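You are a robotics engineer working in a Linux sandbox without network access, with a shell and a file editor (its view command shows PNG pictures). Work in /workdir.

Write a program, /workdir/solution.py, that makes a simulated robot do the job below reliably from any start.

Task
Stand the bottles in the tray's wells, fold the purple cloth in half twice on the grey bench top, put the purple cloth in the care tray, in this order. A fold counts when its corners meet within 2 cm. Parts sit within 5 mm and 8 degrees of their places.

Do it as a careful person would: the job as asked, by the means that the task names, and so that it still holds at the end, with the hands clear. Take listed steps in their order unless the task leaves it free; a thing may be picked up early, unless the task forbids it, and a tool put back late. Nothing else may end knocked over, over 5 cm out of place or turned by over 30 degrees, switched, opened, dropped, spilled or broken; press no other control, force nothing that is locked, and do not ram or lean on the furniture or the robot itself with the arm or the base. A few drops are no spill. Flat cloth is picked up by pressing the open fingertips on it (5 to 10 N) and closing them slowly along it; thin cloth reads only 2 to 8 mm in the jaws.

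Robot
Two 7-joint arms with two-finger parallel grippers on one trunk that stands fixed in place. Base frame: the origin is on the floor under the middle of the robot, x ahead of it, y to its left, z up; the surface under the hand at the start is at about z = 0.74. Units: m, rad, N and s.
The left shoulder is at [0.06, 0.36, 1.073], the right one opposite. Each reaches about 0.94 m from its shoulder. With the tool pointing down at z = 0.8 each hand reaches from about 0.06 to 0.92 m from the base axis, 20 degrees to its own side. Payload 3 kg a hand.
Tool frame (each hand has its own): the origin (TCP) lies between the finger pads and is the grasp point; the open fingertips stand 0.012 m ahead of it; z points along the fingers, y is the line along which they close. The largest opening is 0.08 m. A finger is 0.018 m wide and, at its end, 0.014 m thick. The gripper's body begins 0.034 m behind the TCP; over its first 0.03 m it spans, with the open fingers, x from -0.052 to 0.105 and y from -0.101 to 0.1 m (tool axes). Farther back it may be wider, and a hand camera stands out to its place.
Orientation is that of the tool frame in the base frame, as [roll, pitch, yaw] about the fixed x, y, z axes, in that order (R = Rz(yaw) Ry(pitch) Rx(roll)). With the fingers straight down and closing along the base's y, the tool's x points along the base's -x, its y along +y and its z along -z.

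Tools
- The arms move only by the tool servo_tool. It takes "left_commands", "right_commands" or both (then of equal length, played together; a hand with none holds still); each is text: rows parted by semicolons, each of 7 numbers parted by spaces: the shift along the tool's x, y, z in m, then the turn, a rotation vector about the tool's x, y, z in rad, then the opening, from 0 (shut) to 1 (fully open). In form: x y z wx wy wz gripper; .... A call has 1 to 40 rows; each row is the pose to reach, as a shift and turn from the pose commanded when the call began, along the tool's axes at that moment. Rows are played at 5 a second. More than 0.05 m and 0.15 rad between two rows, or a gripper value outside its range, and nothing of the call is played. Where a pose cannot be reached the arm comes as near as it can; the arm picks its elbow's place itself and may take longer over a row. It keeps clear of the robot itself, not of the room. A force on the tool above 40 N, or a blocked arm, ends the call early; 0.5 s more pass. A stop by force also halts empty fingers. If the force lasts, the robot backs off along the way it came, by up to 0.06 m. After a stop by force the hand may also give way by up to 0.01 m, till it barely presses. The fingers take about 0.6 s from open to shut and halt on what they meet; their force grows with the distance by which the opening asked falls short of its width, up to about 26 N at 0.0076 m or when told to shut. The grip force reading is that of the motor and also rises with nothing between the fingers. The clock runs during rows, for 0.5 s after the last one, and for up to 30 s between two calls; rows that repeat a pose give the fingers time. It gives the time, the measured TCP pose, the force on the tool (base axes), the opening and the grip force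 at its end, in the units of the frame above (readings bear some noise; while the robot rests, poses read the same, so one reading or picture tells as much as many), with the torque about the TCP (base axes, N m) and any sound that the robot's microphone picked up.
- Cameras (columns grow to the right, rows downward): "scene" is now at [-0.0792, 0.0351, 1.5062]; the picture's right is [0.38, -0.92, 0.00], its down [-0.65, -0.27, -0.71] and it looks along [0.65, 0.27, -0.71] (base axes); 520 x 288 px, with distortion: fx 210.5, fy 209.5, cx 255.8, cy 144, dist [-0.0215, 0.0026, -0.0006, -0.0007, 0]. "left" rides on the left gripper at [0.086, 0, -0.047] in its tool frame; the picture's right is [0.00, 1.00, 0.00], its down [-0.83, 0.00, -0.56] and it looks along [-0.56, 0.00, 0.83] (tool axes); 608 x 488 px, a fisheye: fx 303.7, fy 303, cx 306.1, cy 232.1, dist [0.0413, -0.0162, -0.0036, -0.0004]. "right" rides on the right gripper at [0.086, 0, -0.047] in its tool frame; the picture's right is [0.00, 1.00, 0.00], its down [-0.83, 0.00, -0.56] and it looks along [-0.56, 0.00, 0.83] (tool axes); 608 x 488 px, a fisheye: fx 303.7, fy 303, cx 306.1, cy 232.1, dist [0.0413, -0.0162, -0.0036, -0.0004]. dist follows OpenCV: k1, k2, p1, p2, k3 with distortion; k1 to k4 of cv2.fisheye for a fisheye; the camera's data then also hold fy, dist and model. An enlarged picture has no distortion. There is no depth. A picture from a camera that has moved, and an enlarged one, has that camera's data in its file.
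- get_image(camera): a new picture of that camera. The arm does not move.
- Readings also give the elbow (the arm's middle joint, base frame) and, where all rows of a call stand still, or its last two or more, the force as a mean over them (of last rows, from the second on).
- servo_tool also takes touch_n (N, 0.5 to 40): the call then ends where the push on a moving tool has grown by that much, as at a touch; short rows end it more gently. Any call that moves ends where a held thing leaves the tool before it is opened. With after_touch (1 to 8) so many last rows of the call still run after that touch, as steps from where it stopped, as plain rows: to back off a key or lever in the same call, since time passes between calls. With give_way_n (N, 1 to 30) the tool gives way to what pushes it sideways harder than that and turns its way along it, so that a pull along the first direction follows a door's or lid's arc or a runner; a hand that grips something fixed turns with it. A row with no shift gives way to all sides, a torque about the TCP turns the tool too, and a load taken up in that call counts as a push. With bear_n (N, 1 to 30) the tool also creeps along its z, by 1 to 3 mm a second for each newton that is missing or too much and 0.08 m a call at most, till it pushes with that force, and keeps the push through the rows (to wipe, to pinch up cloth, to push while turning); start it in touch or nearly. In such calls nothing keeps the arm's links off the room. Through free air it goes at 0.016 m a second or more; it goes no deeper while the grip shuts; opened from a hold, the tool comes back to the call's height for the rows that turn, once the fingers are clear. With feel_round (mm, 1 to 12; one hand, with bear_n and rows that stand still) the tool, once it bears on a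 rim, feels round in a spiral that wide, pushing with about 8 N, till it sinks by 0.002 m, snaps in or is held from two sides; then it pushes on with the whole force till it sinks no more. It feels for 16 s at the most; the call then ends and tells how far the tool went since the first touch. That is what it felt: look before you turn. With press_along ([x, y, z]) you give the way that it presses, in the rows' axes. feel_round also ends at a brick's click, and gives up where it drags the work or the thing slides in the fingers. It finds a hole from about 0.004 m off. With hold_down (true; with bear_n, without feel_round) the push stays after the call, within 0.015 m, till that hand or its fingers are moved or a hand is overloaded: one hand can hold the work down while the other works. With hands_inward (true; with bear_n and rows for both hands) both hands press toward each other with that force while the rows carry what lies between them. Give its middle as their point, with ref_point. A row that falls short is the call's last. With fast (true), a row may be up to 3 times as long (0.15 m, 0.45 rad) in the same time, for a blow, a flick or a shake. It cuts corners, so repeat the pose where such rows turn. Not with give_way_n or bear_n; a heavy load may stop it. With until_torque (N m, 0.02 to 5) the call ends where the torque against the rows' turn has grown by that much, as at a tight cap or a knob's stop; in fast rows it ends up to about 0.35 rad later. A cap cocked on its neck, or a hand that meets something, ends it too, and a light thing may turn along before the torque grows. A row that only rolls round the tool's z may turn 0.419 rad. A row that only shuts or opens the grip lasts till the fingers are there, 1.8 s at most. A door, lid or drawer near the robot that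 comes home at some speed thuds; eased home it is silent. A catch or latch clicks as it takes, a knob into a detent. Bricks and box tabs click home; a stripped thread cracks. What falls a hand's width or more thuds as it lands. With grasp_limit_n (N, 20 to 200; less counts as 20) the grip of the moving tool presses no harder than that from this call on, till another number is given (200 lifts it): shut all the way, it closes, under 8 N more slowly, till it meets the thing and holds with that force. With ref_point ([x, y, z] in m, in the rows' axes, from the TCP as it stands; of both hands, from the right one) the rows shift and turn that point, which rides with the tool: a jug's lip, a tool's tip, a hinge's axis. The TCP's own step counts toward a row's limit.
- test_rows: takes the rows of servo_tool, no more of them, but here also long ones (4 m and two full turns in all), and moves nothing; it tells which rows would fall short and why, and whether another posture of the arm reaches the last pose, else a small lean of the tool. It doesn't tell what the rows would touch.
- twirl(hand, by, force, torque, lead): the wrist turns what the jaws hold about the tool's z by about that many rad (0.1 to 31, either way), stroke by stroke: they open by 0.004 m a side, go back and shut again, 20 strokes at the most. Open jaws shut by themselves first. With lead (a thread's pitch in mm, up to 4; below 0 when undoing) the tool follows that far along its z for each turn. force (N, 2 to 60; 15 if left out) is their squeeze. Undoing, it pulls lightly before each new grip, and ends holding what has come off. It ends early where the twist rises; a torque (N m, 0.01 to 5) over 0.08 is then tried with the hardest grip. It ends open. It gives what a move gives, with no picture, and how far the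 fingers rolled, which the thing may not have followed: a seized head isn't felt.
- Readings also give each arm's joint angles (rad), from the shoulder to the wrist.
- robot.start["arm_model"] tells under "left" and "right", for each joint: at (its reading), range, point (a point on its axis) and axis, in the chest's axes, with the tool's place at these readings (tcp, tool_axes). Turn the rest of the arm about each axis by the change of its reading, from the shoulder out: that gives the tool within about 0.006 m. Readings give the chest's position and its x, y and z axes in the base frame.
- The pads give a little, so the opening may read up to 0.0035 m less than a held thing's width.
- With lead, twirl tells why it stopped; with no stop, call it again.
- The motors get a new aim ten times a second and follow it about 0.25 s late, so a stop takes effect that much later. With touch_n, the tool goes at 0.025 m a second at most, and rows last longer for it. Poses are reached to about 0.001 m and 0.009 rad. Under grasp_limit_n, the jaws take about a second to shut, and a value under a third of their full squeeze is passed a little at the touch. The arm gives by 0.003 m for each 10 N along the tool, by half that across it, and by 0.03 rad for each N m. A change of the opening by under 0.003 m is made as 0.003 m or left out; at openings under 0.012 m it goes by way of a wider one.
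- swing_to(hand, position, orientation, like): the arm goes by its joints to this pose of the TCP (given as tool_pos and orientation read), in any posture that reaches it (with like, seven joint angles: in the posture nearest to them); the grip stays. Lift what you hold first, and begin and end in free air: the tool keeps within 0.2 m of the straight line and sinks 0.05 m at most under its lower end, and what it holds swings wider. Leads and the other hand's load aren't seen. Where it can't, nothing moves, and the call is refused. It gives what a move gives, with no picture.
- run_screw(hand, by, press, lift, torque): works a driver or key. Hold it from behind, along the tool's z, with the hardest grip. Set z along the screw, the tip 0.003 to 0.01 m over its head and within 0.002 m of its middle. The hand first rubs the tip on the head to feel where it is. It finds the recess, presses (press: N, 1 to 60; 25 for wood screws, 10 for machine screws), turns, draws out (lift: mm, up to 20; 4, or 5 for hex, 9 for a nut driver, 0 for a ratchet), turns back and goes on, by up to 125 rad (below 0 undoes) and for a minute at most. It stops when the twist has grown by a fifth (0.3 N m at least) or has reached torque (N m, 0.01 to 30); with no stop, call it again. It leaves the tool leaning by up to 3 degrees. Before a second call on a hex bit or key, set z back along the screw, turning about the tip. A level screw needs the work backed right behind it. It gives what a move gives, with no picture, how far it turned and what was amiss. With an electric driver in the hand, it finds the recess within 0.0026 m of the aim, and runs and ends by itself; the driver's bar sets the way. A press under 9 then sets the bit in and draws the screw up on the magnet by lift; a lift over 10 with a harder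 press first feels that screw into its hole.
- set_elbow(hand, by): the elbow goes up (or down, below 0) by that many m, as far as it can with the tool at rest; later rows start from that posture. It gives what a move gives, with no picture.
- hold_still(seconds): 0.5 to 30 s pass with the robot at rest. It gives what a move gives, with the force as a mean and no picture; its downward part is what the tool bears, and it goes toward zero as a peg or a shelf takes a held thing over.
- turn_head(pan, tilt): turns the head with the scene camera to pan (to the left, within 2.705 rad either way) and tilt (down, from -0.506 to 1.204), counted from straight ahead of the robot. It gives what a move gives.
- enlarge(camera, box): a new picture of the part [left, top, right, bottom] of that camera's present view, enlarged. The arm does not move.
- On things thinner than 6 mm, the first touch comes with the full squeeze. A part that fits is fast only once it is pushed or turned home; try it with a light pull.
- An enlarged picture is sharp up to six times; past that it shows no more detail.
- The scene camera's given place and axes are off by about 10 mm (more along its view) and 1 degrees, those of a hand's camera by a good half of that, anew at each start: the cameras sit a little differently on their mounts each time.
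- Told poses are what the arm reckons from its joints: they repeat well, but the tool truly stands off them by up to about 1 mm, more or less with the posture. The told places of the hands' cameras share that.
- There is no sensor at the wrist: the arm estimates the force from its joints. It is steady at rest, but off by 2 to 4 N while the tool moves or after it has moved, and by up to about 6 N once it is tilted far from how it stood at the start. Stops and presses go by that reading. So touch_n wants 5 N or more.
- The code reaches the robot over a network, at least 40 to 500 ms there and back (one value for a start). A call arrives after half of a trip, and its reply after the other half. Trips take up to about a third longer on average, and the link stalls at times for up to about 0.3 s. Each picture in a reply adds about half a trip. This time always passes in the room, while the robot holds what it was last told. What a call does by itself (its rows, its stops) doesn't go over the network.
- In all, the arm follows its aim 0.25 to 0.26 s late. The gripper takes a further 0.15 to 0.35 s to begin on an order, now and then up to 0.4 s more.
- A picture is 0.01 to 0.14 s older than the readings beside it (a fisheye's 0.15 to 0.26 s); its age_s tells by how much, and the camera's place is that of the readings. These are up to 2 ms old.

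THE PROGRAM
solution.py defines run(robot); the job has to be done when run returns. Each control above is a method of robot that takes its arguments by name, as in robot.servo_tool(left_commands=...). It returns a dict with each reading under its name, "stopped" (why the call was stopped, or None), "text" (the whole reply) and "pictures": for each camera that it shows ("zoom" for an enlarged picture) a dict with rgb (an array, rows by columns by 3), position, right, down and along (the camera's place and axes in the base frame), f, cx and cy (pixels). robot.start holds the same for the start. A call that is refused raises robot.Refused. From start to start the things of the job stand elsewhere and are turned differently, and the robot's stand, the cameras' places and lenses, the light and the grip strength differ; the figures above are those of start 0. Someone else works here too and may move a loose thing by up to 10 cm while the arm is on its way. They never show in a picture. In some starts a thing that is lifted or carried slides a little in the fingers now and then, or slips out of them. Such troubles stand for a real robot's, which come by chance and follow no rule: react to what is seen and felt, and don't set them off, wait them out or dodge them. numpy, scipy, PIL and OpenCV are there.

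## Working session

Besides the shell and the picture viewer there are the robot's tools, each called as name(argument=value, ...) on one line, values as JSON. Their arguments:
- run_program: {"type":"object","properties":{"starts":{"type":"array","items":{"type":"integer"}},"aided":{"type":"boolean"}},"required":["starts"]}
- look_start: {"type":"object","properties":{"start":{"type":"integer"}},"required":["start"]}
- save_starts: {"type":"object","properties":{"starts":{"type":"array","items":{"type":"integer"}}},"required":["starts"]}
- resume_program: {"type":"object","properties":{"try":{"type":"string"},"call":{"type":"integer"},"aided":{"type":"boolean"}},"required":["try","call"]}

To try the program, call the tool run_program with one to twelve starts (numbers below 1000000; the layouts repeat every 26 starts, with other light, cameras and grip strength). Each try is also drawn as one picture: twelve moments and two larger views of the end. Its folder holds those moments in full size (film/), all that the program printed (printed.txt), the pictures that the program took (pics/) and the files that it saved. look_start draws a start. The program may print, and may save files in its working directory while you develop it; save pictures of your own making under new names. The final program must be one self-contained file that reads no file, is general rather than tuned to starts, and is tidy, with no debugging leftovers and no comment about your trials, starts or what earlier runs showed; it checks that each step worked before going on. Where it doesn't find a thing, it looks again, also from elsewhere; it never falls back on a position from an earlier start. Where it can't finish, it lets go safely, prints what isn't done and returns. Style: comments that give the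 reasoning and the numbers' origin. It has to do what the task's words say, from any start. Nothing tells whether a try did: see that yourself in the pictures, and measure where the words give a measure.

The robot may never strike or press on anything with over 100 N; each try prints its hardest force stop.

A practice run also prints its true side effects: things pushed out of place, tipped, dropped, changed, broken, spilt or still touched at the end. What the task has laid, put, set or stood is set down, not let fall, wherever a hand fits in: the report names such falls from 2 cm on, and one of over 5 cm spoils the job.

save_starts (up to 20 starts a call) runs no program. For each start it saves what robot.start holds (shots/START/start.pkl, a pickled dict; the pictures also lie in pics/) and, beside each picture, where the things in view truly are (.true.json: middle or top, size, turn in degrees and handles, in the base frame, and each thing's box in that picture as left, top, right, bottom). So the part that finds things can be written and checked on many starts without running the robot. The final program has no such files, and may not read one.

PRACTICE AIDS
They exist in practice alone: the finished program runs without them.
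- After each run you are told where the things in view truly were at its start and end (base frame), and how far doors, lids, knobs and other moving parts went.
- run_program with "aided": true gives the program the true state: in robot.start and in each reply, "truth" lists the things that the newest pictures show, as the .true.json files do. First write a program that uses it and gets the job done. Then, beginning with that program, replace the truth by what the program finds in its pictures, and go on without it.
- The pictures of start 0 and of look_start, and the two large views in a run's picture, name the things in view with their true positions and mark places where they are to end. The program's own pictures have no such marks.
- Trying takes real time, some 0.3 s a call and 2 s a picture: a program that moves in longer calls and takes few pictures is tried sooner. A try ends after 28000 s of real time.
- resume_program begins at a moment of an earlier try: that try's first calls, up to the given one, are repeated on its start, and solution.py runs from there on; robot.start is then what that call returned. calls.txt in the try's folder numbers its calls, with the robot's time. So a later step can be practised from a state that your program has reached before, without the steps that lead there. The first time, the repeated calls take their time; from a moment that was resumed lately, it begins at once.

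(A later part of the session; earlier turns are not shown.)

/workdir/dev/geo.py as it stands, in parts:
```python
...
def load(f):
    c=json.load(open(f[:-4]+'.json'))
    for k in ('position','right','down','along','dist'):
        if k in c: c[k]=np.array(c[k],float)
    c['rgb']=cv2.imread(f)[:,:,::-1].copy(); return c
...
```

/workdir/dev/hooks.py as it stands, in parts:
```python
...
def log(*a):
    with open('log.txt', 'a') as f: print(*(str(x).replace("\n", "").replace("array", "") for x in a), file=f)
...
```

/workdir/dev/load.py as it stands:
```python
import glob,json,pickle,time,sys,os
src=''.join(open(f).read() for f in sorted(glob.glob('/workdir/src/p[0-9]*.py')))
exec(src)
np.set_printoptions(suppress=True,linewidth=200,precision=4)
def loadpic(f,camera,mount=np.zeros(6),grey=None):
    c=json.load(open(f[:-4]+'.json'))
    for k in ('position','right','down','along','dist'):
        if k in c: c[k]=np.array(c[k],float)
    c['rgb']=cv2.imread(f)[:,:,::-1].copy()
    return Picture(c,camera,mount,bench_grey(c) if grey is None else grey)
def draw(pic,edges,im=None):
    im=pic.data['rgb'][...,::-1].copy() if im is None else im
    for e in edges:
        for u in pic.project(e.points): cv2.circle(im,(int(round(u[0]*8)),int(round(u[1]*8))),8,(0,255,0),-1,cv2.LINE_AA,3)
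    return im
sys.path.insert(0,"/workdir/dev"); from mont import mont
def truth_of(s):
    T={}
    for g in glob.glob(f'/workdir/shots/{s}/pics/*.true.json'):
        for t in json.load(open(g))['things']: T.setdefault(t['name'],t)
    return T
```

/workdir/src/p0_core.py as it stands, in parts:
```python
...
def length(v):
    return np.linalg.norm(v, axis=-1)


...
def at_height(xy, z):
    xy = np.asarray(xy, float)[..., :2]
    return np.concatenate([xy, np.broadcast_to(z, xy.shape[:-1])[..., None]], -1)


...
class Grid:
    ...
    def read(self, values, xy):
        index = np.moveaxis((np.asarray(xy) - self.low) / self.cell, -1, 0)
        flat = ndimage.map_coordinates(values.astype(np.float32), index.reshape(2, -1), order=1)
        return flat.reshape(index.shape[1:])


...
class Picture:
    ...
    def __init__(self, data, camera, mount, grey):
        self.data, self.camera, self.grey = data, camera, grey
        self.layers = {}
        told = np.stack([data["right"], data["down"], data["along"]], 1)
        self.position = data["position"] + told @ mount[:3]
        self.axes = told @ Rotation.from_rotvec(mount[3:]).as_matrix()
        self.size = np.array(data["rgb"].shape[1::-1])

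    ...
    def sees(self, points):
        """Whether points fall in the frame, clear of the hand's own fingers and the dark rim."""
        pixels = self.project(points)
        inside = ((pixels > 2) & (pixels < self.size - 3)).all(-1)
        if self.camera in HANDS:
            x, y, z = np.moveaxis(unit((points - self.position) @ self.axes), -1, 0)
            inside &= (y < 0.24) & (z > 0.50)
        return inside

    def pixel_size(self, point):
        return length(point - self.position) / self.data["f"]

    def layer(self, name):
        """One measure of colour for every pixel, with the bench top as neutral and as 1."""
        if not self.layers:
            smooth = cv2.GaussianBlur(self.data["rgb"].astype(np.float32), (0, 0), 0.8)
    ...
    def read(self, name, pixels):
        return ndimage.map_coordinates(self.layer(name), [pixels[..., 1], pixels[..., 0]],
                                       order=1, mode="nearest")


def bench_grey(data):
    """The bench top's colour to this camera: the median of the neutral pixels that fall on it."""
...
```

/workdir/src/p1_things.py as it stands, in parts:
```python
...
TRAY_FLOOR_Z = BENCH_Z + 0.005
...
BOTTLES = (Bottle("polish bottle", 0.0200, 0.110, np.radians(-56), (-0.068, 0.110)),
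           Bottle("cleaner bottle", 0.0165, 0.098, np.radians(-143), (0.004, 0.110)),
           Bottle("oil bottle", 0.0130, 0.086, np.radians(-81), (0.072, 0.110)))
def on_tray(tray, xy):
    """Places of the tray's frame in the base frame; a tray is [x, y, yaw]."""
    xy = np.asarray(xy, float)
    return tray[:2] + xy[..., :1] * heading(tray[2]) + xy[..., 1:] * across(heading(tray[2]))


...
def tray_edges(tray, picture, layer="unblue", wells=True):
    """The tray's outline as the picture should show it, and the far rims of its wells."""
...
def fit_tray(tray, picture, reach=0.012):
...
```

View /workdir/runs/055_start47/film.png

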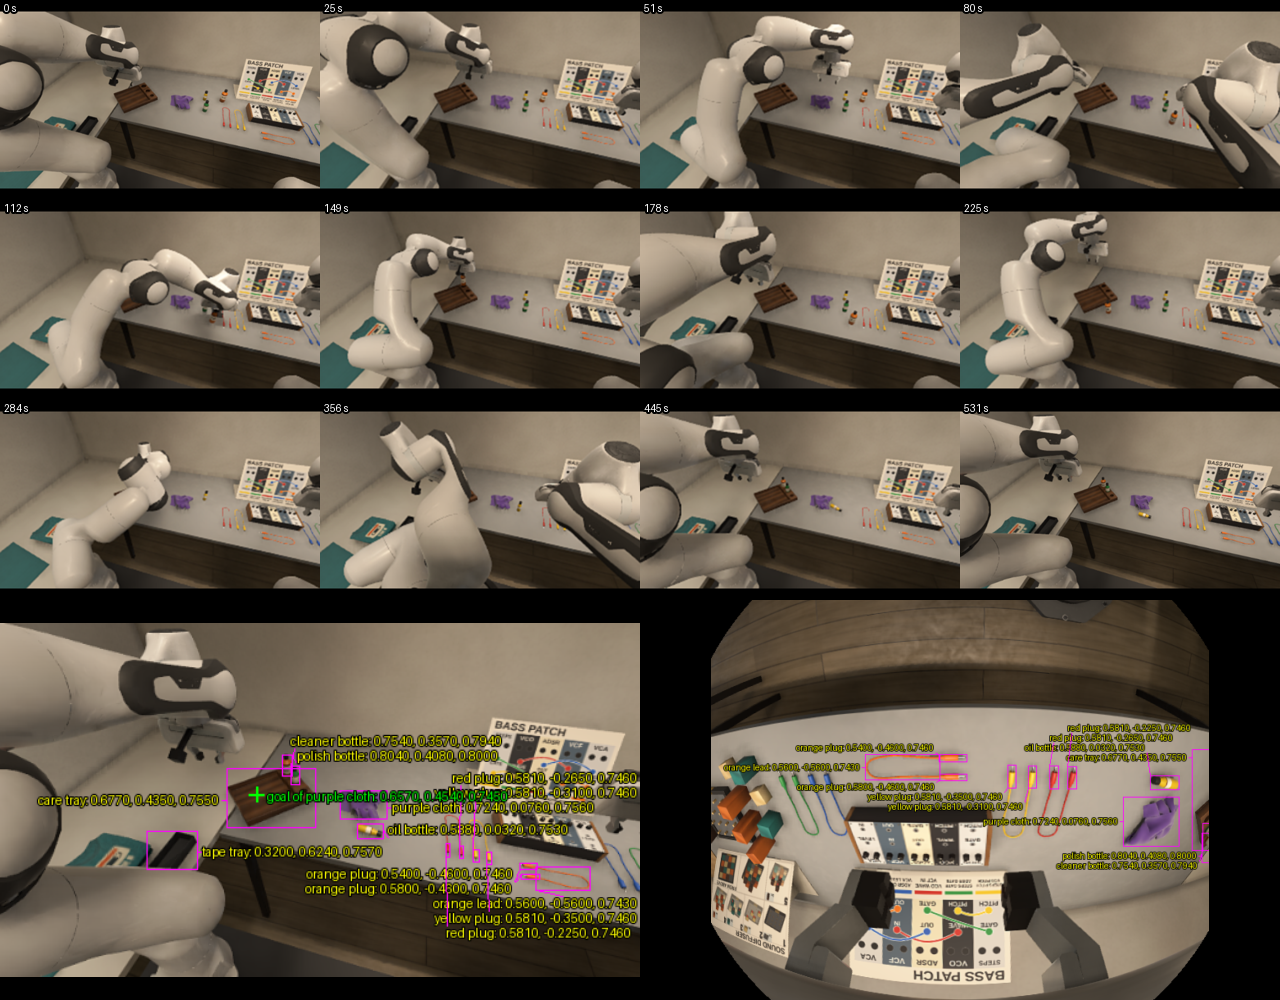

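```bash
cd /workdir && cat src/p1_things.py
```

```text
# ------------------------------------------------------------------------------ the tray

# Measured in rectified close-ups. In the tray's own frame x runs along the row of wells,
# from the widest to the narrowest, and y from the compartment to the wells.
TRAY_HALF = np.array([0.110, 0.138])
TRAY_RIM_Z = BENCH_Z + 0.030
TRAY_FLOOR_Z = BENCH_Z + 0.005
COMPARTMENT = np.array([0.0, -0.028])   # its middle; inside it is 0.21 square
WELL_PLAY = 0.0015                      # each well's radius exceeds its bottle's by this


class Bottle(namedtuple("Bottle", "name radius height hue well")):
    """A kind of bottle. The hue is the bearing of its colour in the (red, blue) layers."""

    CAP_RADIUS, CAP_HEIGHT = 0.010, 0.016
    LABEL_FROM = 0.0305

    @property
    def label_to(self):
        """Where the label's white ends; its top seventh is a dark band."""
        return self.LABEL_FROM + 0.86 * (self.height - 0.035 - self.LABEL_FROM)

    @property
    def shoulder(self):
        return self.height - 0.032

    @property
    def grip_height(self):
        """With the TCP here the pads cover the cap and the tips stay off the shoulder."""
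        return self.height - 0.007


# Tallest first, so that the hand's body passes over those that still stand about.
BOTTLES = (Bottle("polish bottle", 0.0200, 0.110, np.radians(-56), (-0.068, 0.110)),
           Bottle("cleaner bottle", 0.0165, 0.098, np.radians(-143), (0.004, 0.110)),
           Bottle("oil bottle", 0.0130, 0.086, np.radians(-81), (0.072, 0.110)))


def on_tray(tray, xy):
    """Places of the tray's frame in the base frame; a tray is [x, y, yaw]."""
    xy = np.asarray(xy, float)
    return tray[:2] + xy[..., :1] * heading(tray[2]) + xy[..., 1:] * across(heading(tray[2]))


def past_compartment(tray, xy):
    """How far places lie beyond the compartment's walls; below zero they are inside."""
    axes = np.stack([heading(tray[2]), across(heading(tray[2]))], 1)
    return np.abs((xy - on_tray(tray, COMPARTMENT)) @ axes).max(-1) - 0.105


def tray_edges(tray, picture, layer="unblue", wells=True):
    """The tray's outline as the picture should show it, and the far rims of its wells."""
    edges = []
    for out in np.array([[1, 0], [-1, 0], [0, 1], [0, -1]]):
        local = (out + np.linspace(-0.92, 0.92, 24)[:, None] * across(out)) * TRAY_HALF
        normal = on_tray(tray, out) - tray[:2]
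        # A side that faces the camera shows its foot, any other its rim. The compartment's
        # walls are rounded off at both, by about a millimetre.
        rounded = local[:, 1] < 0.082
        if (picture.position[:2] - on_tray(tray, out * TRAY_HALF)) @ normal > 0:
            z, inset = BENCH_Z, 0.0005 + 0.0008 * rounded
        else:
            z, inset = TRAY_RIM_Z - 0.0015 * rounded, 0.0002 + 0 * rounded
        edges.append(Edge(at_height(on_tray(tray, local - inset[:, None] * out), z),
                          at_height(normal, 0), layer))
    for bottle in BOTTLES if wells else ():
        middle = on_tray(tray, bottle.well)
        ring = heading(bearing(middle - picture.position[:2]) + np.linspace(-1.2, 1.2, 14))
        edges.append(Edge(at_height(middle + (bottle.radius + WELL_PLAY) * ring, TRAY_RIM_Z),
                          at_height(-ring, 0), "light"))
    return edges


def tray_box(tray):
    corners = on_tray(tray, cube(np.zeros(3), 1)[:, :2] * (TRAY_HALF + 0.03))
    return at_height(corners, np.tile([BENCH_Z, TRAY_RIM_Z], 4))


def spot_tray(pictures):
    """The tray's rough place: a rectangle of its size with wood inside and none around it."""
    points = at_height(WORKSPACE.xy, TRAY_RIM_Z - 0.01)
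    votes, views = 0, 0
    for picture in pictures:
        pixels, seen = picture.project(points), picture.sees(points)
        # The wood's red reads 0.22 to 0.35, that of the brown floor 0.13 at the most.
        wood = (ramp(picture.read("red", pixels), 0.12, 0.22)
                * ramp(picture.read("blue", pixels), -0.05, -0.20))
        votes, views = votes + seen * (2 * wood - 1), views + seen
    votes = (votes / np.maximum(views, 1)).astype(np.float32)
    offsets = Grid((-0.22, -0.22), (0.222, 0.222), WORKSPACE.cell).xy
    best = (0.0, None)
    for yaw in np.arange(0, np.pi, np.radians(3)):
        beyond = (np.abs(offsets @ np.stack([heading(yaw), across(heading(yaw))], 1))
                  - TRAY_HALF).max(-1)
        inside, around = beyond < 0, (beyond >= 0) & (beyond < 0.025)
        template = (inside / inside.sum() - around / around.sum()).astype(np.float32) / 2
        score = cv2.filter2D(votes, -1, template, borderType=cv2.BORDER_CONSTANT)
        if score.max() > best[0]:
            peak = np.unravel_index(score.argmax(), score.shape)
            best = (score.max(), np.r_[WORKSPACE.place(peak), yaw])
    return best[1] if best[0] > 0.4 else None


def facing_wells(tray, picture):
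    """The outline fits both ways round; take the way in which the wells' dark mouths fit too."""
    def contrast(trial):
        ring = heading(np.linspace(0, 2 * np.pi, 24, endpoint=False))
        total = 0.0
        for bottle in BOTTLES:
            inner, outer = (np.log(picture.read("light", picture.project(at_height(
                on_tray(trial, bottle.well) + (bottle.radius + margin) * ring, TRAY_RIM_Z))))
                for margin in (-0.003, 0.005))
            total += np.abs(outer - inner).mean()
        return total
    return max((tray, tray + [0, 0, np.pi]), key=contrast)


def fit_tray(tray, picture, reach=0.012):
    spread = [0.02, 0.02, 0.1]
    if reach > 0.004:
        tray, _ = fit_edges(lambda t: [(picture, e) for e in tray_edges(t, picture, "warm", False)],
                            tray, spread, (reach, 0.005))
    return fit_edges(lambda t: [(picture, e) for e in tray_edges(t, picture)],
                     tray, spread, (0.003, 0.0015))


def fit_mounts(tray, pictures):
    """The tray's place together with how both hands' cameras truly sit on their mounts.

    The tray keeps still while the cameras turn and shift, so only the true mounts make its
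    outline fit in all pictures at once.
    """
    def model(numbers, **how):
        mounts = dict(zip(HANDS, numbers[3:].reshape(2, 6)))
        true = [picture.remounted(mounts[picture.camera]) for picture in pictures]
        return [(p, edge) for p in true for edge in tray_edges(numbers[:3], p, **how)]

    spread = np.r_[0.02, 0.02, 0.1, np.tile([0.005] * 3 + [0.01] * 3, 2)]
    numbers, _ = fit_edges(lambda n: model(n, layer="warm", wells=False),
                           np.r_[tray, np.zeros(12)], spread, (0.018, 0.007))
    first = pictures[0].remounted(numbers[3:9])
    numbers[:3] = facing_wells(numbers[:3], first)
    numbers, share = fit_edges(model, numbers, spread, (0.003, 0.0015))
    return numbers[:3], dict(zip(HANDS, numbers[3:].reshape(2, 6))), share


# ------------------------------------------------------------------------------ the bottles

def bottle_likeness(picture, bottle, feet, axis, sunk=False):
    """From 0 to 1: coloured body, pale label, coloured shoulder and black cap, each in place."""
    sight = picture.position - feet
    facing = unit(sight - (sight * axis).sum(-1, keepdims=True) * axis)

    def part(radius, height):
        pixels = picture.project(feet + radius * facing + height * axis)
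        return [picture.read(name, pixels) for name in ("red", "blue", "light")]

    def coloured(red, blue, tint, tolerance):
        off_hue = np.abs(wrap(np.arctan2(blue, red) - bottle.hue))
        return (ramp(np.hypot(red, blue), tint / 2, tint)
                * ramp(off_hue, tolerance + 0.15, tolerance))

    # The shoulder faces the light and shows the full colour; sheen dulls the body's.
    shoulder = coloured(*part((bottle.radius + 0.008) / 2, bottle.shoulder + 0.005)[:2], 0.9, 0.15)
    body = coloured(*part(bottle.radius, bottle.LABEL_FROM / 2)[:2], 0.35, 0.45)
    red, blue, light = part(bottle.radius, (bottle.LABEL_FROM + bottle.label_to) / 2)
    label = ramp(np.hypot(red, blue), 0.4, 0.2) * ramp(light, 0.4, 0.6)
    red, blue, light = part(0.003, bottle.height - 0.004)
    cap = ramp(np.hypot(red, blue), 0.25, 0.12) * ramp(light, 0.7, 0.45)
    seen = picture.sees(feet) & picture.sees(feet + bottle.height * axis)
    # In a well the body is hidden, and a neighbour may hide the label.
    return seen * cap * shoulder * (1.0 if sunk else (0.3 + 0.7 * body) * (0.2 + 0.8 * label))


def stands_in_well(pictures, tray, bottle):
    feet = at_height(on_tray(tray, bottle.well) + Grid([-0.002] * 2, [0.003] * 2, 0.002).xy, TRAY_FLOOR_Z)
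    return max(bottle_likeness(picture, bottle, feet, UP, sunk=True).max() for picture in pictures) > 0.6


def spot_bottle(pictures, bottle):
    """The rough foot and axis of a bottle that stands or lies anywhere, or None."""
    middles = at_height(WORKSPACE.xy, BENCH_Z + bottle.radius)
    # To save time, a lying bottle is sought only about cells of a strong, warm or green colour.
    near = ndimage.binary_dilation(np.any([
        picture.sees(middles) & (picture.read("blue", picture.project(middles)) < -0.35)
        & (picture.read("tint", picture.project(middles)) > 0.7) for picture in pictures], 0),
        iterations=3)
    poses = [(np.ones_like(near), -bottle.radius * UP, UP)]
    poses += [(near, -bottle.shoulder * axis, axis)
              for axis in at_height(heading(np.arange(0, 2 * np.pi, 0.16)), 0)]
    best = (0.0, None)
    for cells, to_foot, axis in poses:
        scores = np.zeros((len(pictures), *cells.shape), np.float32)
        scores[:, cells] = [bottle_likeness(picture, bottle, middles[cells] + to_foot, axis)
                            for picture in pictures]
        # The cameras' errors part the pictures' peaks by a cell or two, so each is widened.
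        scores = ndimage.gaussian_filter(ndimage.maximum_filter(scores, (1, 3, 3)), (0, 1, 1))
        total = (scores**2).sum(0)
        peak = np.unravel_index(total.argmax(), total.shape)
        # Leads, wood and print score up to 0.35, a bottle seen from the side close to 1.
        if scores.max(0)[peak] > 0.45 and total[peak] > best[0]:
            best = (total[peak], (middles[peak] + to_foot, axis))
    return best[1]


def bottle_edges(picture, bottle, foot, axis, held=False):
    """A bottle's outline and the label's two rims. In the hand, the fingers hide the cap."""
    sight = picture.position - foot
    sight = sight - (sight @ axis) * axis
    facing, distance = unit(sight), length(sight)
    sideways = np.cross(axis, facing)

    def around(angles):
        return np.cos(angles)[:, None] * facing + np.sin(angles)[:, None] * sideways

    def arc(radius, height, outward, layer, behind=0.0):
        ring = around(behind + np.linspace(-1.1, 1.1, 16))
        return Edge(foot + radius * ring + height * axis, outward * axis, layer)

    def flanks(radius, low, high, layer):
        tangent = np.arccos(min(radius / distance, 1.0))
        heights = np.linspace(low, high, 10)[:, None]
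        return [Edge(foot + radius * out + heights * axis, out, layer)
                for out in around(np.array([-tangent, tangent]))]

    edges = [arc(bottle.radius, bottle.LABEL_FROM, 1, "unblue"),
             arc(bottle.radius, bottle.label_to, 1, "light")]
    if held:
        return edges + flanks(bottle.radius, bottle.LABEL_FROM + 0.001, bottle.label_to, "light")
    top = bottle.height
    return (edges + [arc(bottle.CAP_RADIUS - 0.0003, top, 1, "dark", np.pi)]
            + flanks(bottle.radius, 0.004, bottle.LABEL_FROM - 0.002, "unblue")
            + flanks(bottle.CAP_RADIUS, top - 0.012, top - 0.002, "dark"))


def fit_bottle(picture, bottle, xy, floor=BENCH_Z):
    """A standing bottle's exact place, and how well it fits there."""
    def model(place):
        foot = at_height(place, floor)
        return [(picture, edge) for edge in bottle_edges(picture, bottle, foot, UP)]
    return fit_edges(model, xy, [0.02, 0.02], (0.007, 0.003, 0.0015))


def fit_tilted_bottle(pictures, bottle, foot, axis, held=False):
    """A bottle's foot and axis in any pose. In the hand, the grip has fixed most of that."""
    pivot, shift, tilt, reaches = ((bottle.grip_height, 0.002, 0.02, (0.006, 0.003, 0.0012)) if held else
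                                   (bottle.height / 2, 0.01, 0.2, (0.012, 0.006, 0.003, 0.0015)))
    sideways = np.linalg.svd(axis[None])[2][1:]

    def posed(numbers):
        tilted = unit(axis + numbers[3:] @ sideways)
        return foot + numbers[:3] + pivot * (axis - tilted), tilted

    def model(numbers):
        return [(picture, edge) for picture in pictures
                for edge in bottle_edges(picture, bottle, *posed(numbers), held)]

    numbers, share = fit_edges(model, np.zeros(5), [shift] * 3 + [tilt] * 2, reaches)
    return *posed(numbers), share


# ------------------------------------------------------------------------------ the bench

def purple(picture, pixels):
    """From 0 to 1. The cloth's blue reads 0.3 to 0.7; blue leads and print lack its red."""
    return (ramp(picture.read("blue", pixels), 0.08, 0.24)
            * ramp(picture.read("red", pixels), -0.08, 0.0))


def largest_patch(mask):
    labels, count = ndimage.label(mask)
    return labels == 1 + np.bincount(labels.ravel())[1:].argmax() if count else mask


def cloth_cells(pictures):
    """The cells of the workspace that most pictures show purple."""
    points = at_height(WORKSPACE.xy, BENCH_Z + 0.01)
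    votes = sum(picture.sees(points) * (purple(picture, picture.project(points)) - 0.45)
                for picture in pictures)
    return largest_patch(ndimage.binary_opening(votes > 0, iterations=2))


def bare_cells(pictures):
    """The cells of the workspace that are bare bench top, or lie under the cloth.

    Bare top is neutral in colour and smooth; shadows are too soft to count as edges. A cell
    is bare if any picture shows it so, since tall things hide other cells in each. The
    floor is cut off by the bench's edge, so only the largest patch is kept.
    """
    points = at_height(WORKSPACE.xy, BENCH_Z)
    bare = False
    for picture in pictures:
        pixels = picture.project(points)
        light = picture.read("light", pixels)
        slope = ndimage.gaussian_gradient_magnitude(np.log(light), 0.7)
        rough = (picture.read("tint", pixels) > 0.16) | (slope > 0.05) | (light < 0.5)
        cloth = ndimage.binary_dilation(purple(picture, pixels) > 0.5, iterations=5)
        bare = bare | (picture.sees(points) & (cloth | ~ndimage.binary_dilation(rough)))
    return largest_patch(bare)
```

```bash
cd /workdir && for s in 47 28 34; do grep -B2 '^fit_tray' runs/055_start$s/log.txt | grep -E 'enlarge|fit_tray' | paste - - | cut -c1-120; ls runs/055_start$s/pics | head -0; echo; done; ls runs/055_start47/pics | sed -n 1,60p | tr '\n' ' '; head -5 runs/055_start47/calls.txt; grep -n enlarge runs/055_start47/calls.txt | head -20
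```

```text
  #63 enlarge left	fit_tray ([0.677 0.436 3.956]) -> ([0.673 0.433 3.954], 0.4138)
  #69 enlarge left	fit_tray ([0.677 0.436 3.956]) -> ([0.677 0.436 3.956], 0.8986)
  #84 enlarge left	fit_tray ([0.677 0.436 3.956]) -> ([0.673 0.433 3.954], 0.4253)
  #90 enlarge left	fit_tray ([0.677 0.436 3.956]) -> ([0.677 0.436 3.955], 0.8841)
  #119 enlarge left	fit_tray ([0.677 0.436 3.955]) -> ([0.673 0.432 3.954], 0.4483)
  #125 enlarge left	fit_tray ([0.677 0.436 3.955]) -> ([0.677 0.436 3.956], 0.8913)
  #142 enlarge left	fit_tray ([0.677 0.436 3.956]) -> ([0.677 0.436 3.953], 0.7528)
  #165 enlarge left	fit_tray ([0.677 0.436 3.953]) -> ([0.676 0.436 3.955], 0.4062)
  #203 enlarge left	fit_tray ([0.676 0.436 3.955]) -> ([0.679 0.438 3.957], 0.2394)
  #209 enlarge left	fit_tray ([0.676 0.436 3.955]) -> ([0.677 0.436 3.956], 0.6159)
  #292 enlarge left	fit_tray ([0.677 0.436 3.956]) -> ([0.677 0.435 3.947], 0.3099)
  #300 enlarge left	fit_tray ([0.677 0.435 3.947]) -> ([0.678 0.435 3.94 ], 0.2535)

  #48 enlarge left	fit_tray ([0.577 0.419 4.063]) -> ([0.577 0.419 4.064], 0.7391)
  #67 enlarge left	fit_tray ([0.577 0.419 4.064]) -> ([0.573 0.418 4.085], 0.3368)
  #73 enlarge left	fit_tray ([0.577 0.419 4.064]) -> ([0.577 0.419 4.064], 0.7185)
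  #88 enlarge left	fit_tray ([0.577 0.419 4.064]) -> ([0.577 0.419 4.06 ], 0.5158)
  #109 enlarge left	fit_tray ([0.577 0.419 4.06 ]) -> ([0.581 0.425 4.065], 0.3000)
  #115 enlarge left	fit_tray ([0.577 0.419 4.06 ]) -> ([0.577 0.419 4.064], 0.5630)
  #130 enlarge left	fit_tray ([0.577 0.419 4.064]) -> ([0.576 0.419 4.066], 0.3143)

  #46 enlarge left	fit_tray ([0.601 0.406 6.165]) -> ([0.601 0.407 6.167], 0.5227)
  #64 enlarge left	fit_tray ([0.601 0.407 6.167]) -> ([0.602 0.407 6.167], 0.3839)
  #85 enlarge left	fit_tray ([0.602 0.407 6.167]) -> ([0.599 0.406 6.16 ], 0.3368)
  #91 enlarge left	fit_tray ([0.602 0.407 6.167]) -> ([0.601 0.406 6.165], 0.7029)
  #106 enlarge left	fit_tray ([0.601 0.406 6.165]) -> ([0.601 0.406 6.16 ], 0.3646)

000_left.json 000_left.png 000_right.json 000_right.png 000_scene.json 000_scene.png 002_left.json 002_left.png 003_right.json 003_right.png 006_left.json 006_left.png 007_right.json 007_right.png 009_left.json 009_left.png 010_zoom.json 010_zoom.png 014_zoom.json 014_zoom.png 017_zoom.json 017_zoom.png 019_zoom.json 019_zoom.png 022_zoom.json 022_zoom.png 026_zoom.json 026_zoom.png 028_zoom.json 028_zoom.png 031_zoom.json 031_zoom.png 034_left.json 034_left.png 035_right.json 035_right.png 037_left.json 037_left.png 038_right.json 038_right.png 041_zoom.json 041_zoom.png 043_left.json 043_left.png 044_right.json 044_right.png 047_left.json 047_left.png 048_right.json 048_right.png 052_zoom.json 052_zoom.png 054_zoom.json 054_zoom.png 064_left.json 064_left.png 065_right.json 065_right.png 067_left.json 067_left.png 1 3.5 s servo_tool
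2 3.6 s get_image
3 3.7 s get_image
4 5.5 s servo_tool
5 5.5 s get_image
9:9 9.6 s enlarge
12:12 14.8 s enlarge
14:14 17.4 s enlarge
16:16 21.2 s enlarge
18:18 25.1 s enlarge
21:21 32.2 s enlarge
23:23 34.0 s enlarge
25:25 37.6 s enlarge
33:33 50.8 s enlarge
42:42 65.0 s enlarge
44:44 66.0 s enlarge
59:59 92.3 s enlarge
63:63 103.5 s enlarge
69:69 120.8 s enlarge
80:80 137.6 s enlarge
84:84 149.1 s enlarge
90:90 165.8 s enlarge
101:101 182.2 s enlarge
115:115 206.1 s enlarge
119:119 214.0 s enlarge
```

```bash
cd /workdir && cat dev/mont.py; cat > dev/t7.py <<'EOF'
exec(open('/workdir/dev/load.py').read())
import re
def cases(run):
    """(picture, tray before, log line) of every check_tray in a run"""
    L=open(run+'/log.txt').read().splitlines(); zs=sorted(glob.glob(run+'/pics/*_zoom.png')); k=-1; out=[]
    m=[l for l in L if l.startswith('fit_mounts')][-1]
    nums=lambda t:np.array(re.findall(r'-?\d+\.\d*',t),float)
    tray=nums(m.split('->')[1])[:3]; mount=nums(m.split('left:')[1])[:6]
    grey=bench_grey(loadpic(sorted(glob.glob(run+'/pics/*_left.png'))[1],'left').data)
    for i,l in enumerate(L):
        if 'enlarge' in l and l.startswith('  #'):
            k+=1
            if i+1<len(L) and L[i+1].startswith('fit_tray'): out.append((loadpic(zs[k],'left',mount,grey),tray,L[i+1]))
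    return out
if __name__=='__main__':
    ims=[]
    for run,idx in (('055_start47',(0,6,7,8)),('055_start28',(1,4)),('055_start34',(1,2))):
        C=cases('/workdir/runs/'+run)
        for i in idx:
            p,t,l=C[i]; im=np.clip(p.data['rgb'][...,::-1]*(220/p.grey.mean()),0,255).astype(np.uint8)
            im=draw(p,tray_edges(t,p),im); ims.append(cv2.resize(im,(640,int(640*im.shape[0]/im.shape[1])))); print(l,p.size)
    H=max(i.shape[0] for i in ims); ims=[np.pad(i,((0,H-i.shape[0]),(0,0),(0,0))) for i in ims]
    cv2.imwrite('/workdir/tmp/m.png',np.vstack([np.hstack(ims[i:i+2]) for i in range(0,8,2)]))
EOF
python3 dev/t7.py
```

```text
import sys,cv2,numpy as np,os
def mont(files,out,cols=3,size=500):
    ims=[]
    for f in files:
        im=cv2.imread(f) if isinstance(f,str) else f
        s=size/max(im.shape[:2]); im=cv2.resize(im,None,fx=s,fy=s,interpolation=cv2.INTER_AREA)
        c=np.zeros((size,size,3),np.uint8); c[:im.shape[0],:im.shape[1]]=im[:size,:size]
        if isinstance(f,str): cv2.putText(c,f.split('/')[-3][:12]+' '+os.path.basename(f)[:-4] if f.count('/')>=2 else f,(5,18),0,0.5,(0,255,255),1)
        ims.append((c,im.shape[0]))
    while len(ims)%cols: ims.append((np.zeros((size,size,3),np.uint8),1))
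    rows=[]
    for i in range(0,len(ims),cols):
        h=min(size,max(x[1] for x in ims[i:i+cols])); rows.append(np.hstack([x[0][:h] for x in ims[i:i+cols]]))
    cv2.imwrite(out,np.vstack(rows))
if __name__=='__main__':
    mont(sys.argv[3:],'/workdir/tmp/m.png',int(sys.argv[1]),int(sys.argv[2]))
fit_tray ([0.677 0.436 3.956]) -> ([0.673 0.433 3.954], 0.4138) [608 608]
fit_tray ([0.677 0.436 3.956]) -> ([0.677 0.436 3.953], 0.7528) [608 608]
fit_tray ([0.677 0.436 3.953]) -> ([0.676 0.436 3.955], 0.4062) [608 608]
fit_tray ([0.676 0.436 3.955]) -> ([0.679 0.438 3.957], 0.2394) [608 608]
fit_tray ([0.577 0.419 4.064]) -> ([0.573 0.418 4.085], 0.3368) [608 608]
fit_tray ([0.577 0.419 4.06 ]) -> ([0.581 0.425 4.065], 0.3000) [608 608]
fit_tray ([0.601 0.407 6.167]) -> ([0.602 0.407 6.167], 0.3839) [608 608]
fit_tray ([0.602 0.407 6.167]) -> ([0.599 0.406 6.16 ], 0.3368) [608 608]
```

View /workdir/tmp/m.png

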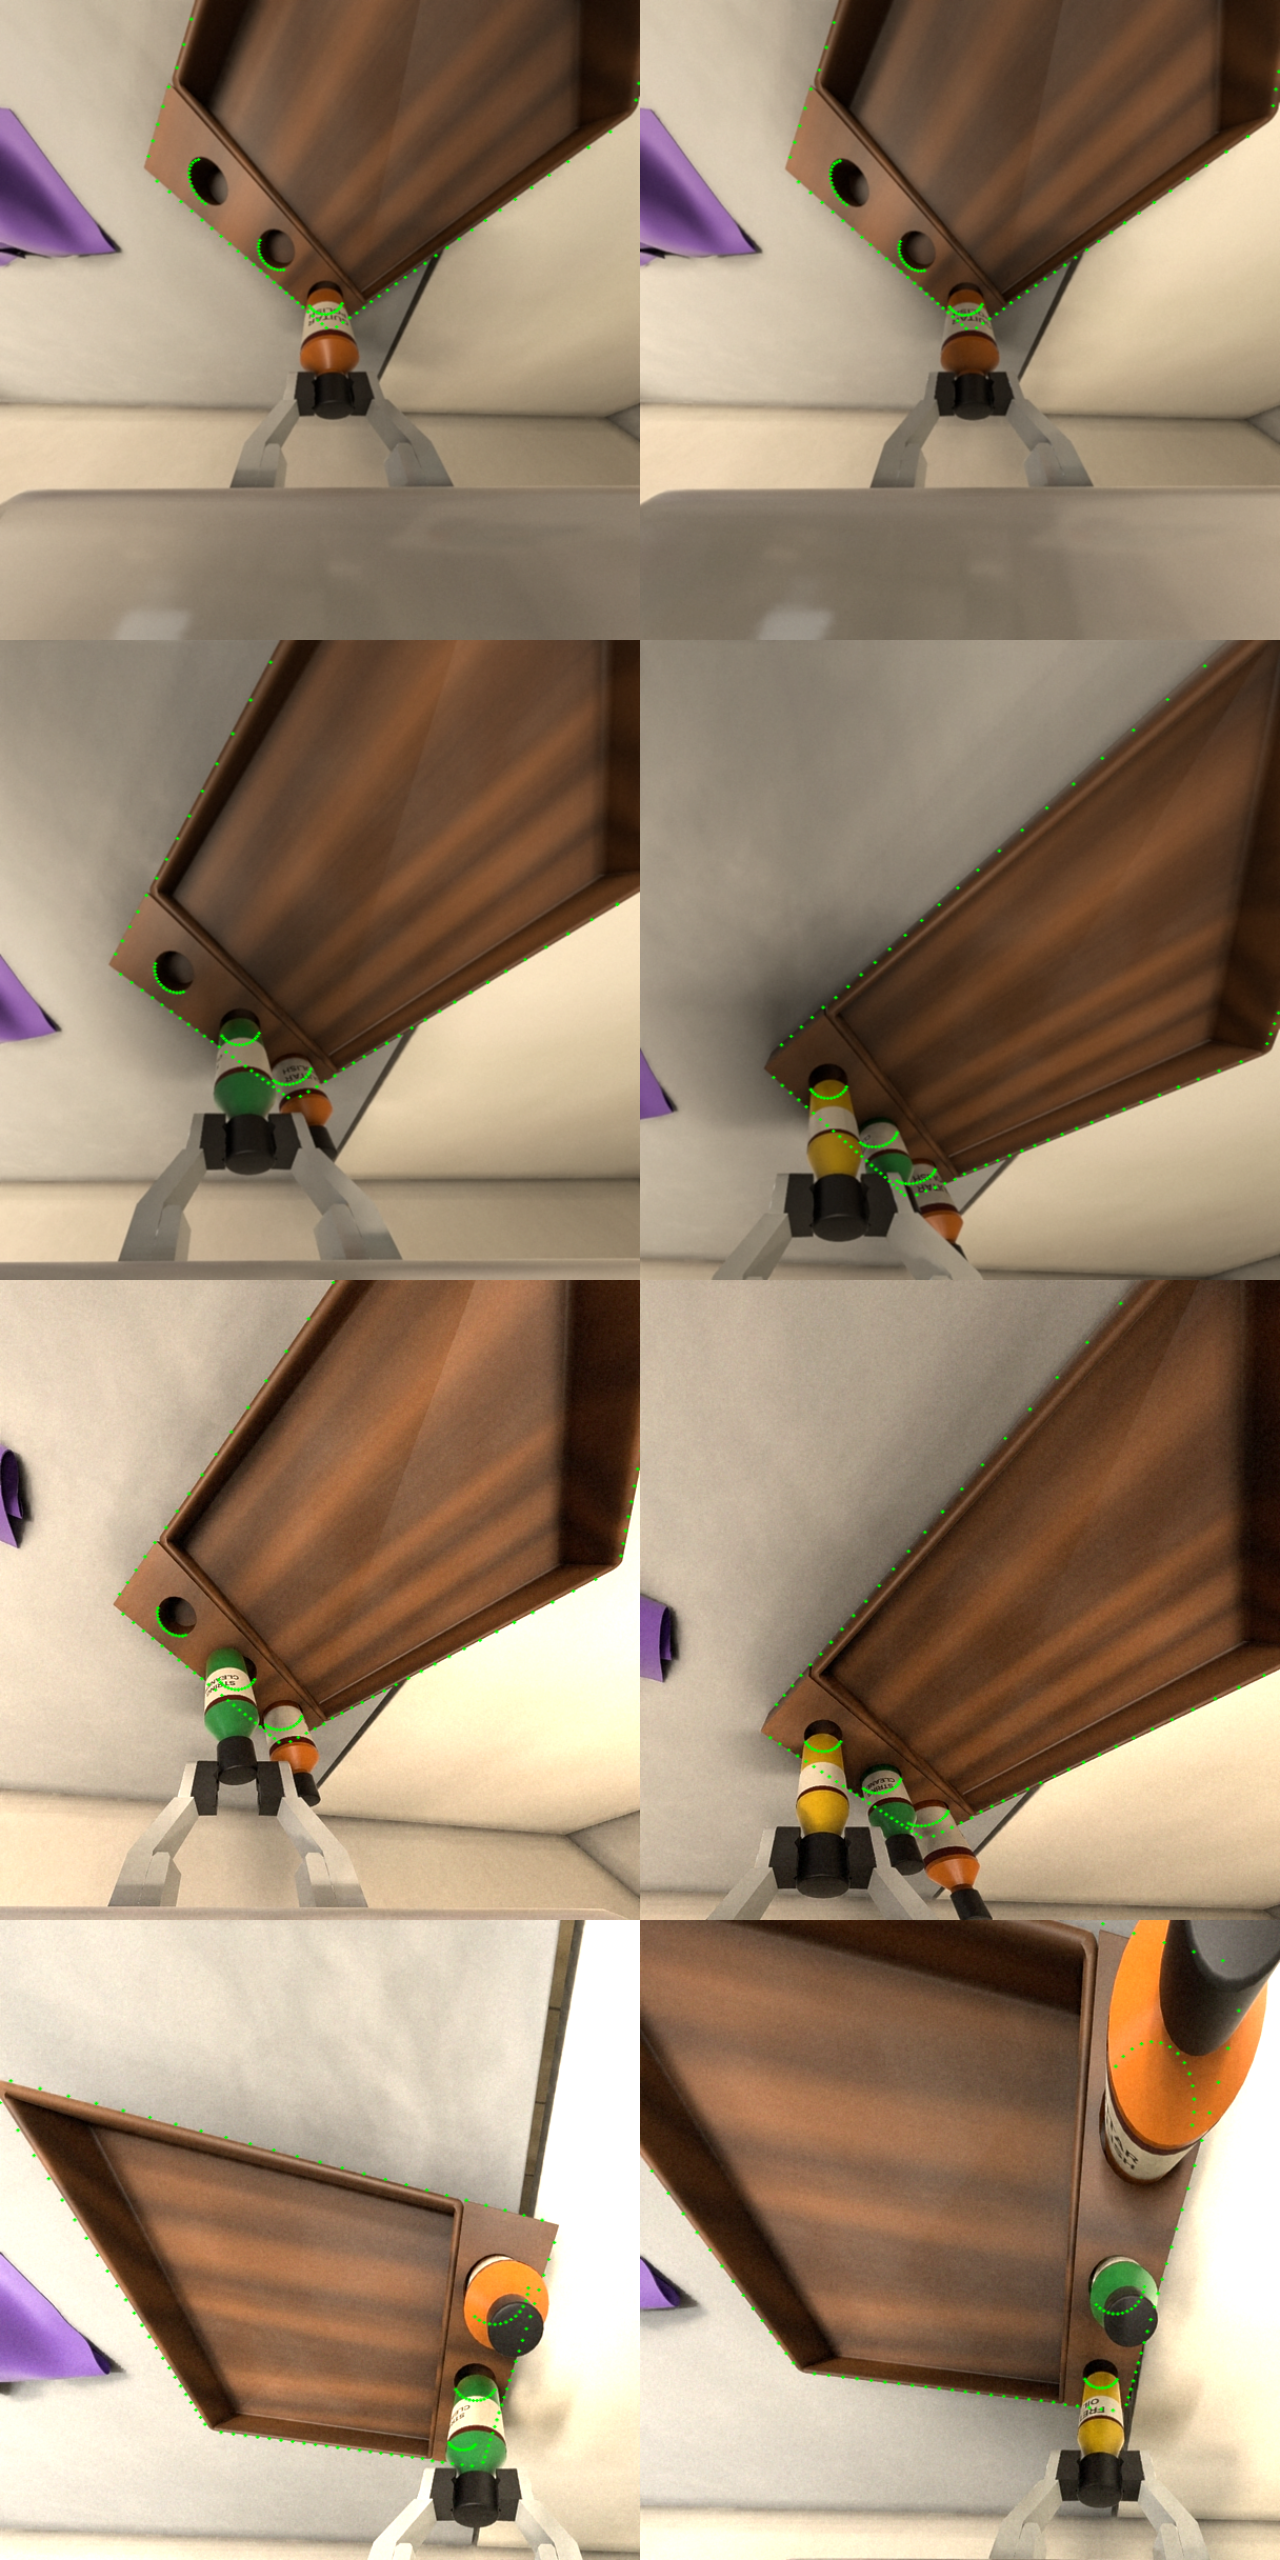

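```bash
cd /workdir && python3 - <<'EOF'
p='src/p0_core.py'; s=open(p).read()
s=s.replace("""        self.layers = {}
        told =""","""        self.layers = {}
        self.posts = []             # top and radius of upright things that hide what is behind them
        told =""")
s=s.replace("""            inside &= (y < 0.24) & (z > 0.50)
        return inside
""","""            inside &= (y < 0.24) & (z > 0.50)
        for top, radius in self.posts:
            # How near the line of sight comes to the post's axis, once it is below its top.
            ray, to_top = points - self.position, top - self.position
            nearest = np.clip(ray[..., :2] @ to_top[:2] / length(ray[..., :2])**2,
                              np.clip(to_top[2] / ray[..., 2], 0, 1), 1)
            inside &= length(nearest[..., None] * ray[..., :2] - to_top[:2]) > radius
        return inside
""")
s=s.replace('''        """Whether points fall in the frame, clear of the hand's own fingers and the dark rim."""''','''        """Whether points fall in the frame, clear of the hand's fingers, the dark rim and posts."""''')
open(p,'w').write(s)
EOF
cat > dev/t8.py <<'EOF'
__name__='x'; exec(open('/workdir/dev/t7.py').read())
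rng=np.random.default_rng(0)
for run in sorted(glob.glob('/workdir/runs/05[35]_*')):
    try: C=cases(run)
    except Exception as e: continue
    out=[];bad=[]
    for p,t,l in C[:12]:
        p.posts=[(at_height(on_tray(t,b.well),TRAY_FLOOR_Z+b.height+0.05),b.radius+0.005) for b in BOTTLES]
        t2,sh=fit_tray(t,p,0.003)
        W=[b.well for b in BOTTLES]
        out.append('%s%.2f/%.1f'%('^' if p.position[2]>1.0 else '',sh,1000*length(on_tray(t2,W)-on_tray(t,W)).max()))
        m=0
        for d in ([0.03,0],[0,0.03],[-0.03,0],[0,-0.03],[0.008,0],[0,0.008],[0,-0.008]):
            g=np.r_[on_tray(t,d),t[2]]; g2,sh=fit_tray(g,p,0.003)
            if length(g2[:2]-t[:2])>0.002: m=max(m,sh)
        bad.append('%.2f'%m)
    print(run[-11:],' '.join(out),' false:',' '.join(bad))
EOF
time python3 dev/t8.py
```

```text
/053_start0 0.90/0.7 0.91/0.6 0.83/0.4 ^0.97/0.8  false: 0.87 0.66 0.55 0.88
053_start17 0.96/1.2 0.95/1.9 0.82/2.4 ^1.00/0.5  false: 0.96 0.60 0.47 0.48
/053_start2 0.67/0.3 0.68/0.9 0.57/1.3  false: 0.79 0.61 0.51
/053_start3 1.00/0.1 0.97/0.9 0.67/0.7 ^1.00/0.6  false: 0.75 0.62 0.53 0.70
055_start28 0.90/0.8 0.83/0.7 ^0.68/0.5 0.64/0.5 0.56/0.7 ^0.68/0.5 0.55/0.6  false: 0.88 0.66 0.49 0.67 0.36 0.62 0.49
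055_start32 0.71/1.2 0.93/0.9 0.75/1.5 ^0.92/0.5  false: 0.57 0.75 0.58 0.56
055_start34 0.88/1.8 0.67/1.7 1.00/0.7 ^0.95/0.3 1.00/0.8  false: 0.85 0.82 0.68 0.88 0.74
055_start35 0.88/1.6 0.93/1.6 0.75/1.6 ^0.73/0.7  false: 0.55 0.58 0.46 0.65
055_start39 0.95/1.8 0.93/1.4 0.73/1.5 ^0.60/1.9  false: 0.69 0.56 0.50 0.51
055_start47 0.92/1.3 ^0.73/0.9 0.92/1.7 ^0.71/0.7 0.88/0.9 ^0.73/0.7 0.92/0.6 0.47/1.4 0.51/1.3 ^0.62/0.4 0.62/2.0 0.63/1.5  false: 0.91 0.42 0.91 0.41 0.91 0.62 0.62 0.40 0.30 0.49 0.49 0.50
055_start48 0.98/1.1 0.15/1.7 0.75/1.4 ^0.97/0.4  false: 0.86 0.15 0.60 0.56
real	0m25.898s
user	0m25.573s
sys	0m0.200s
```

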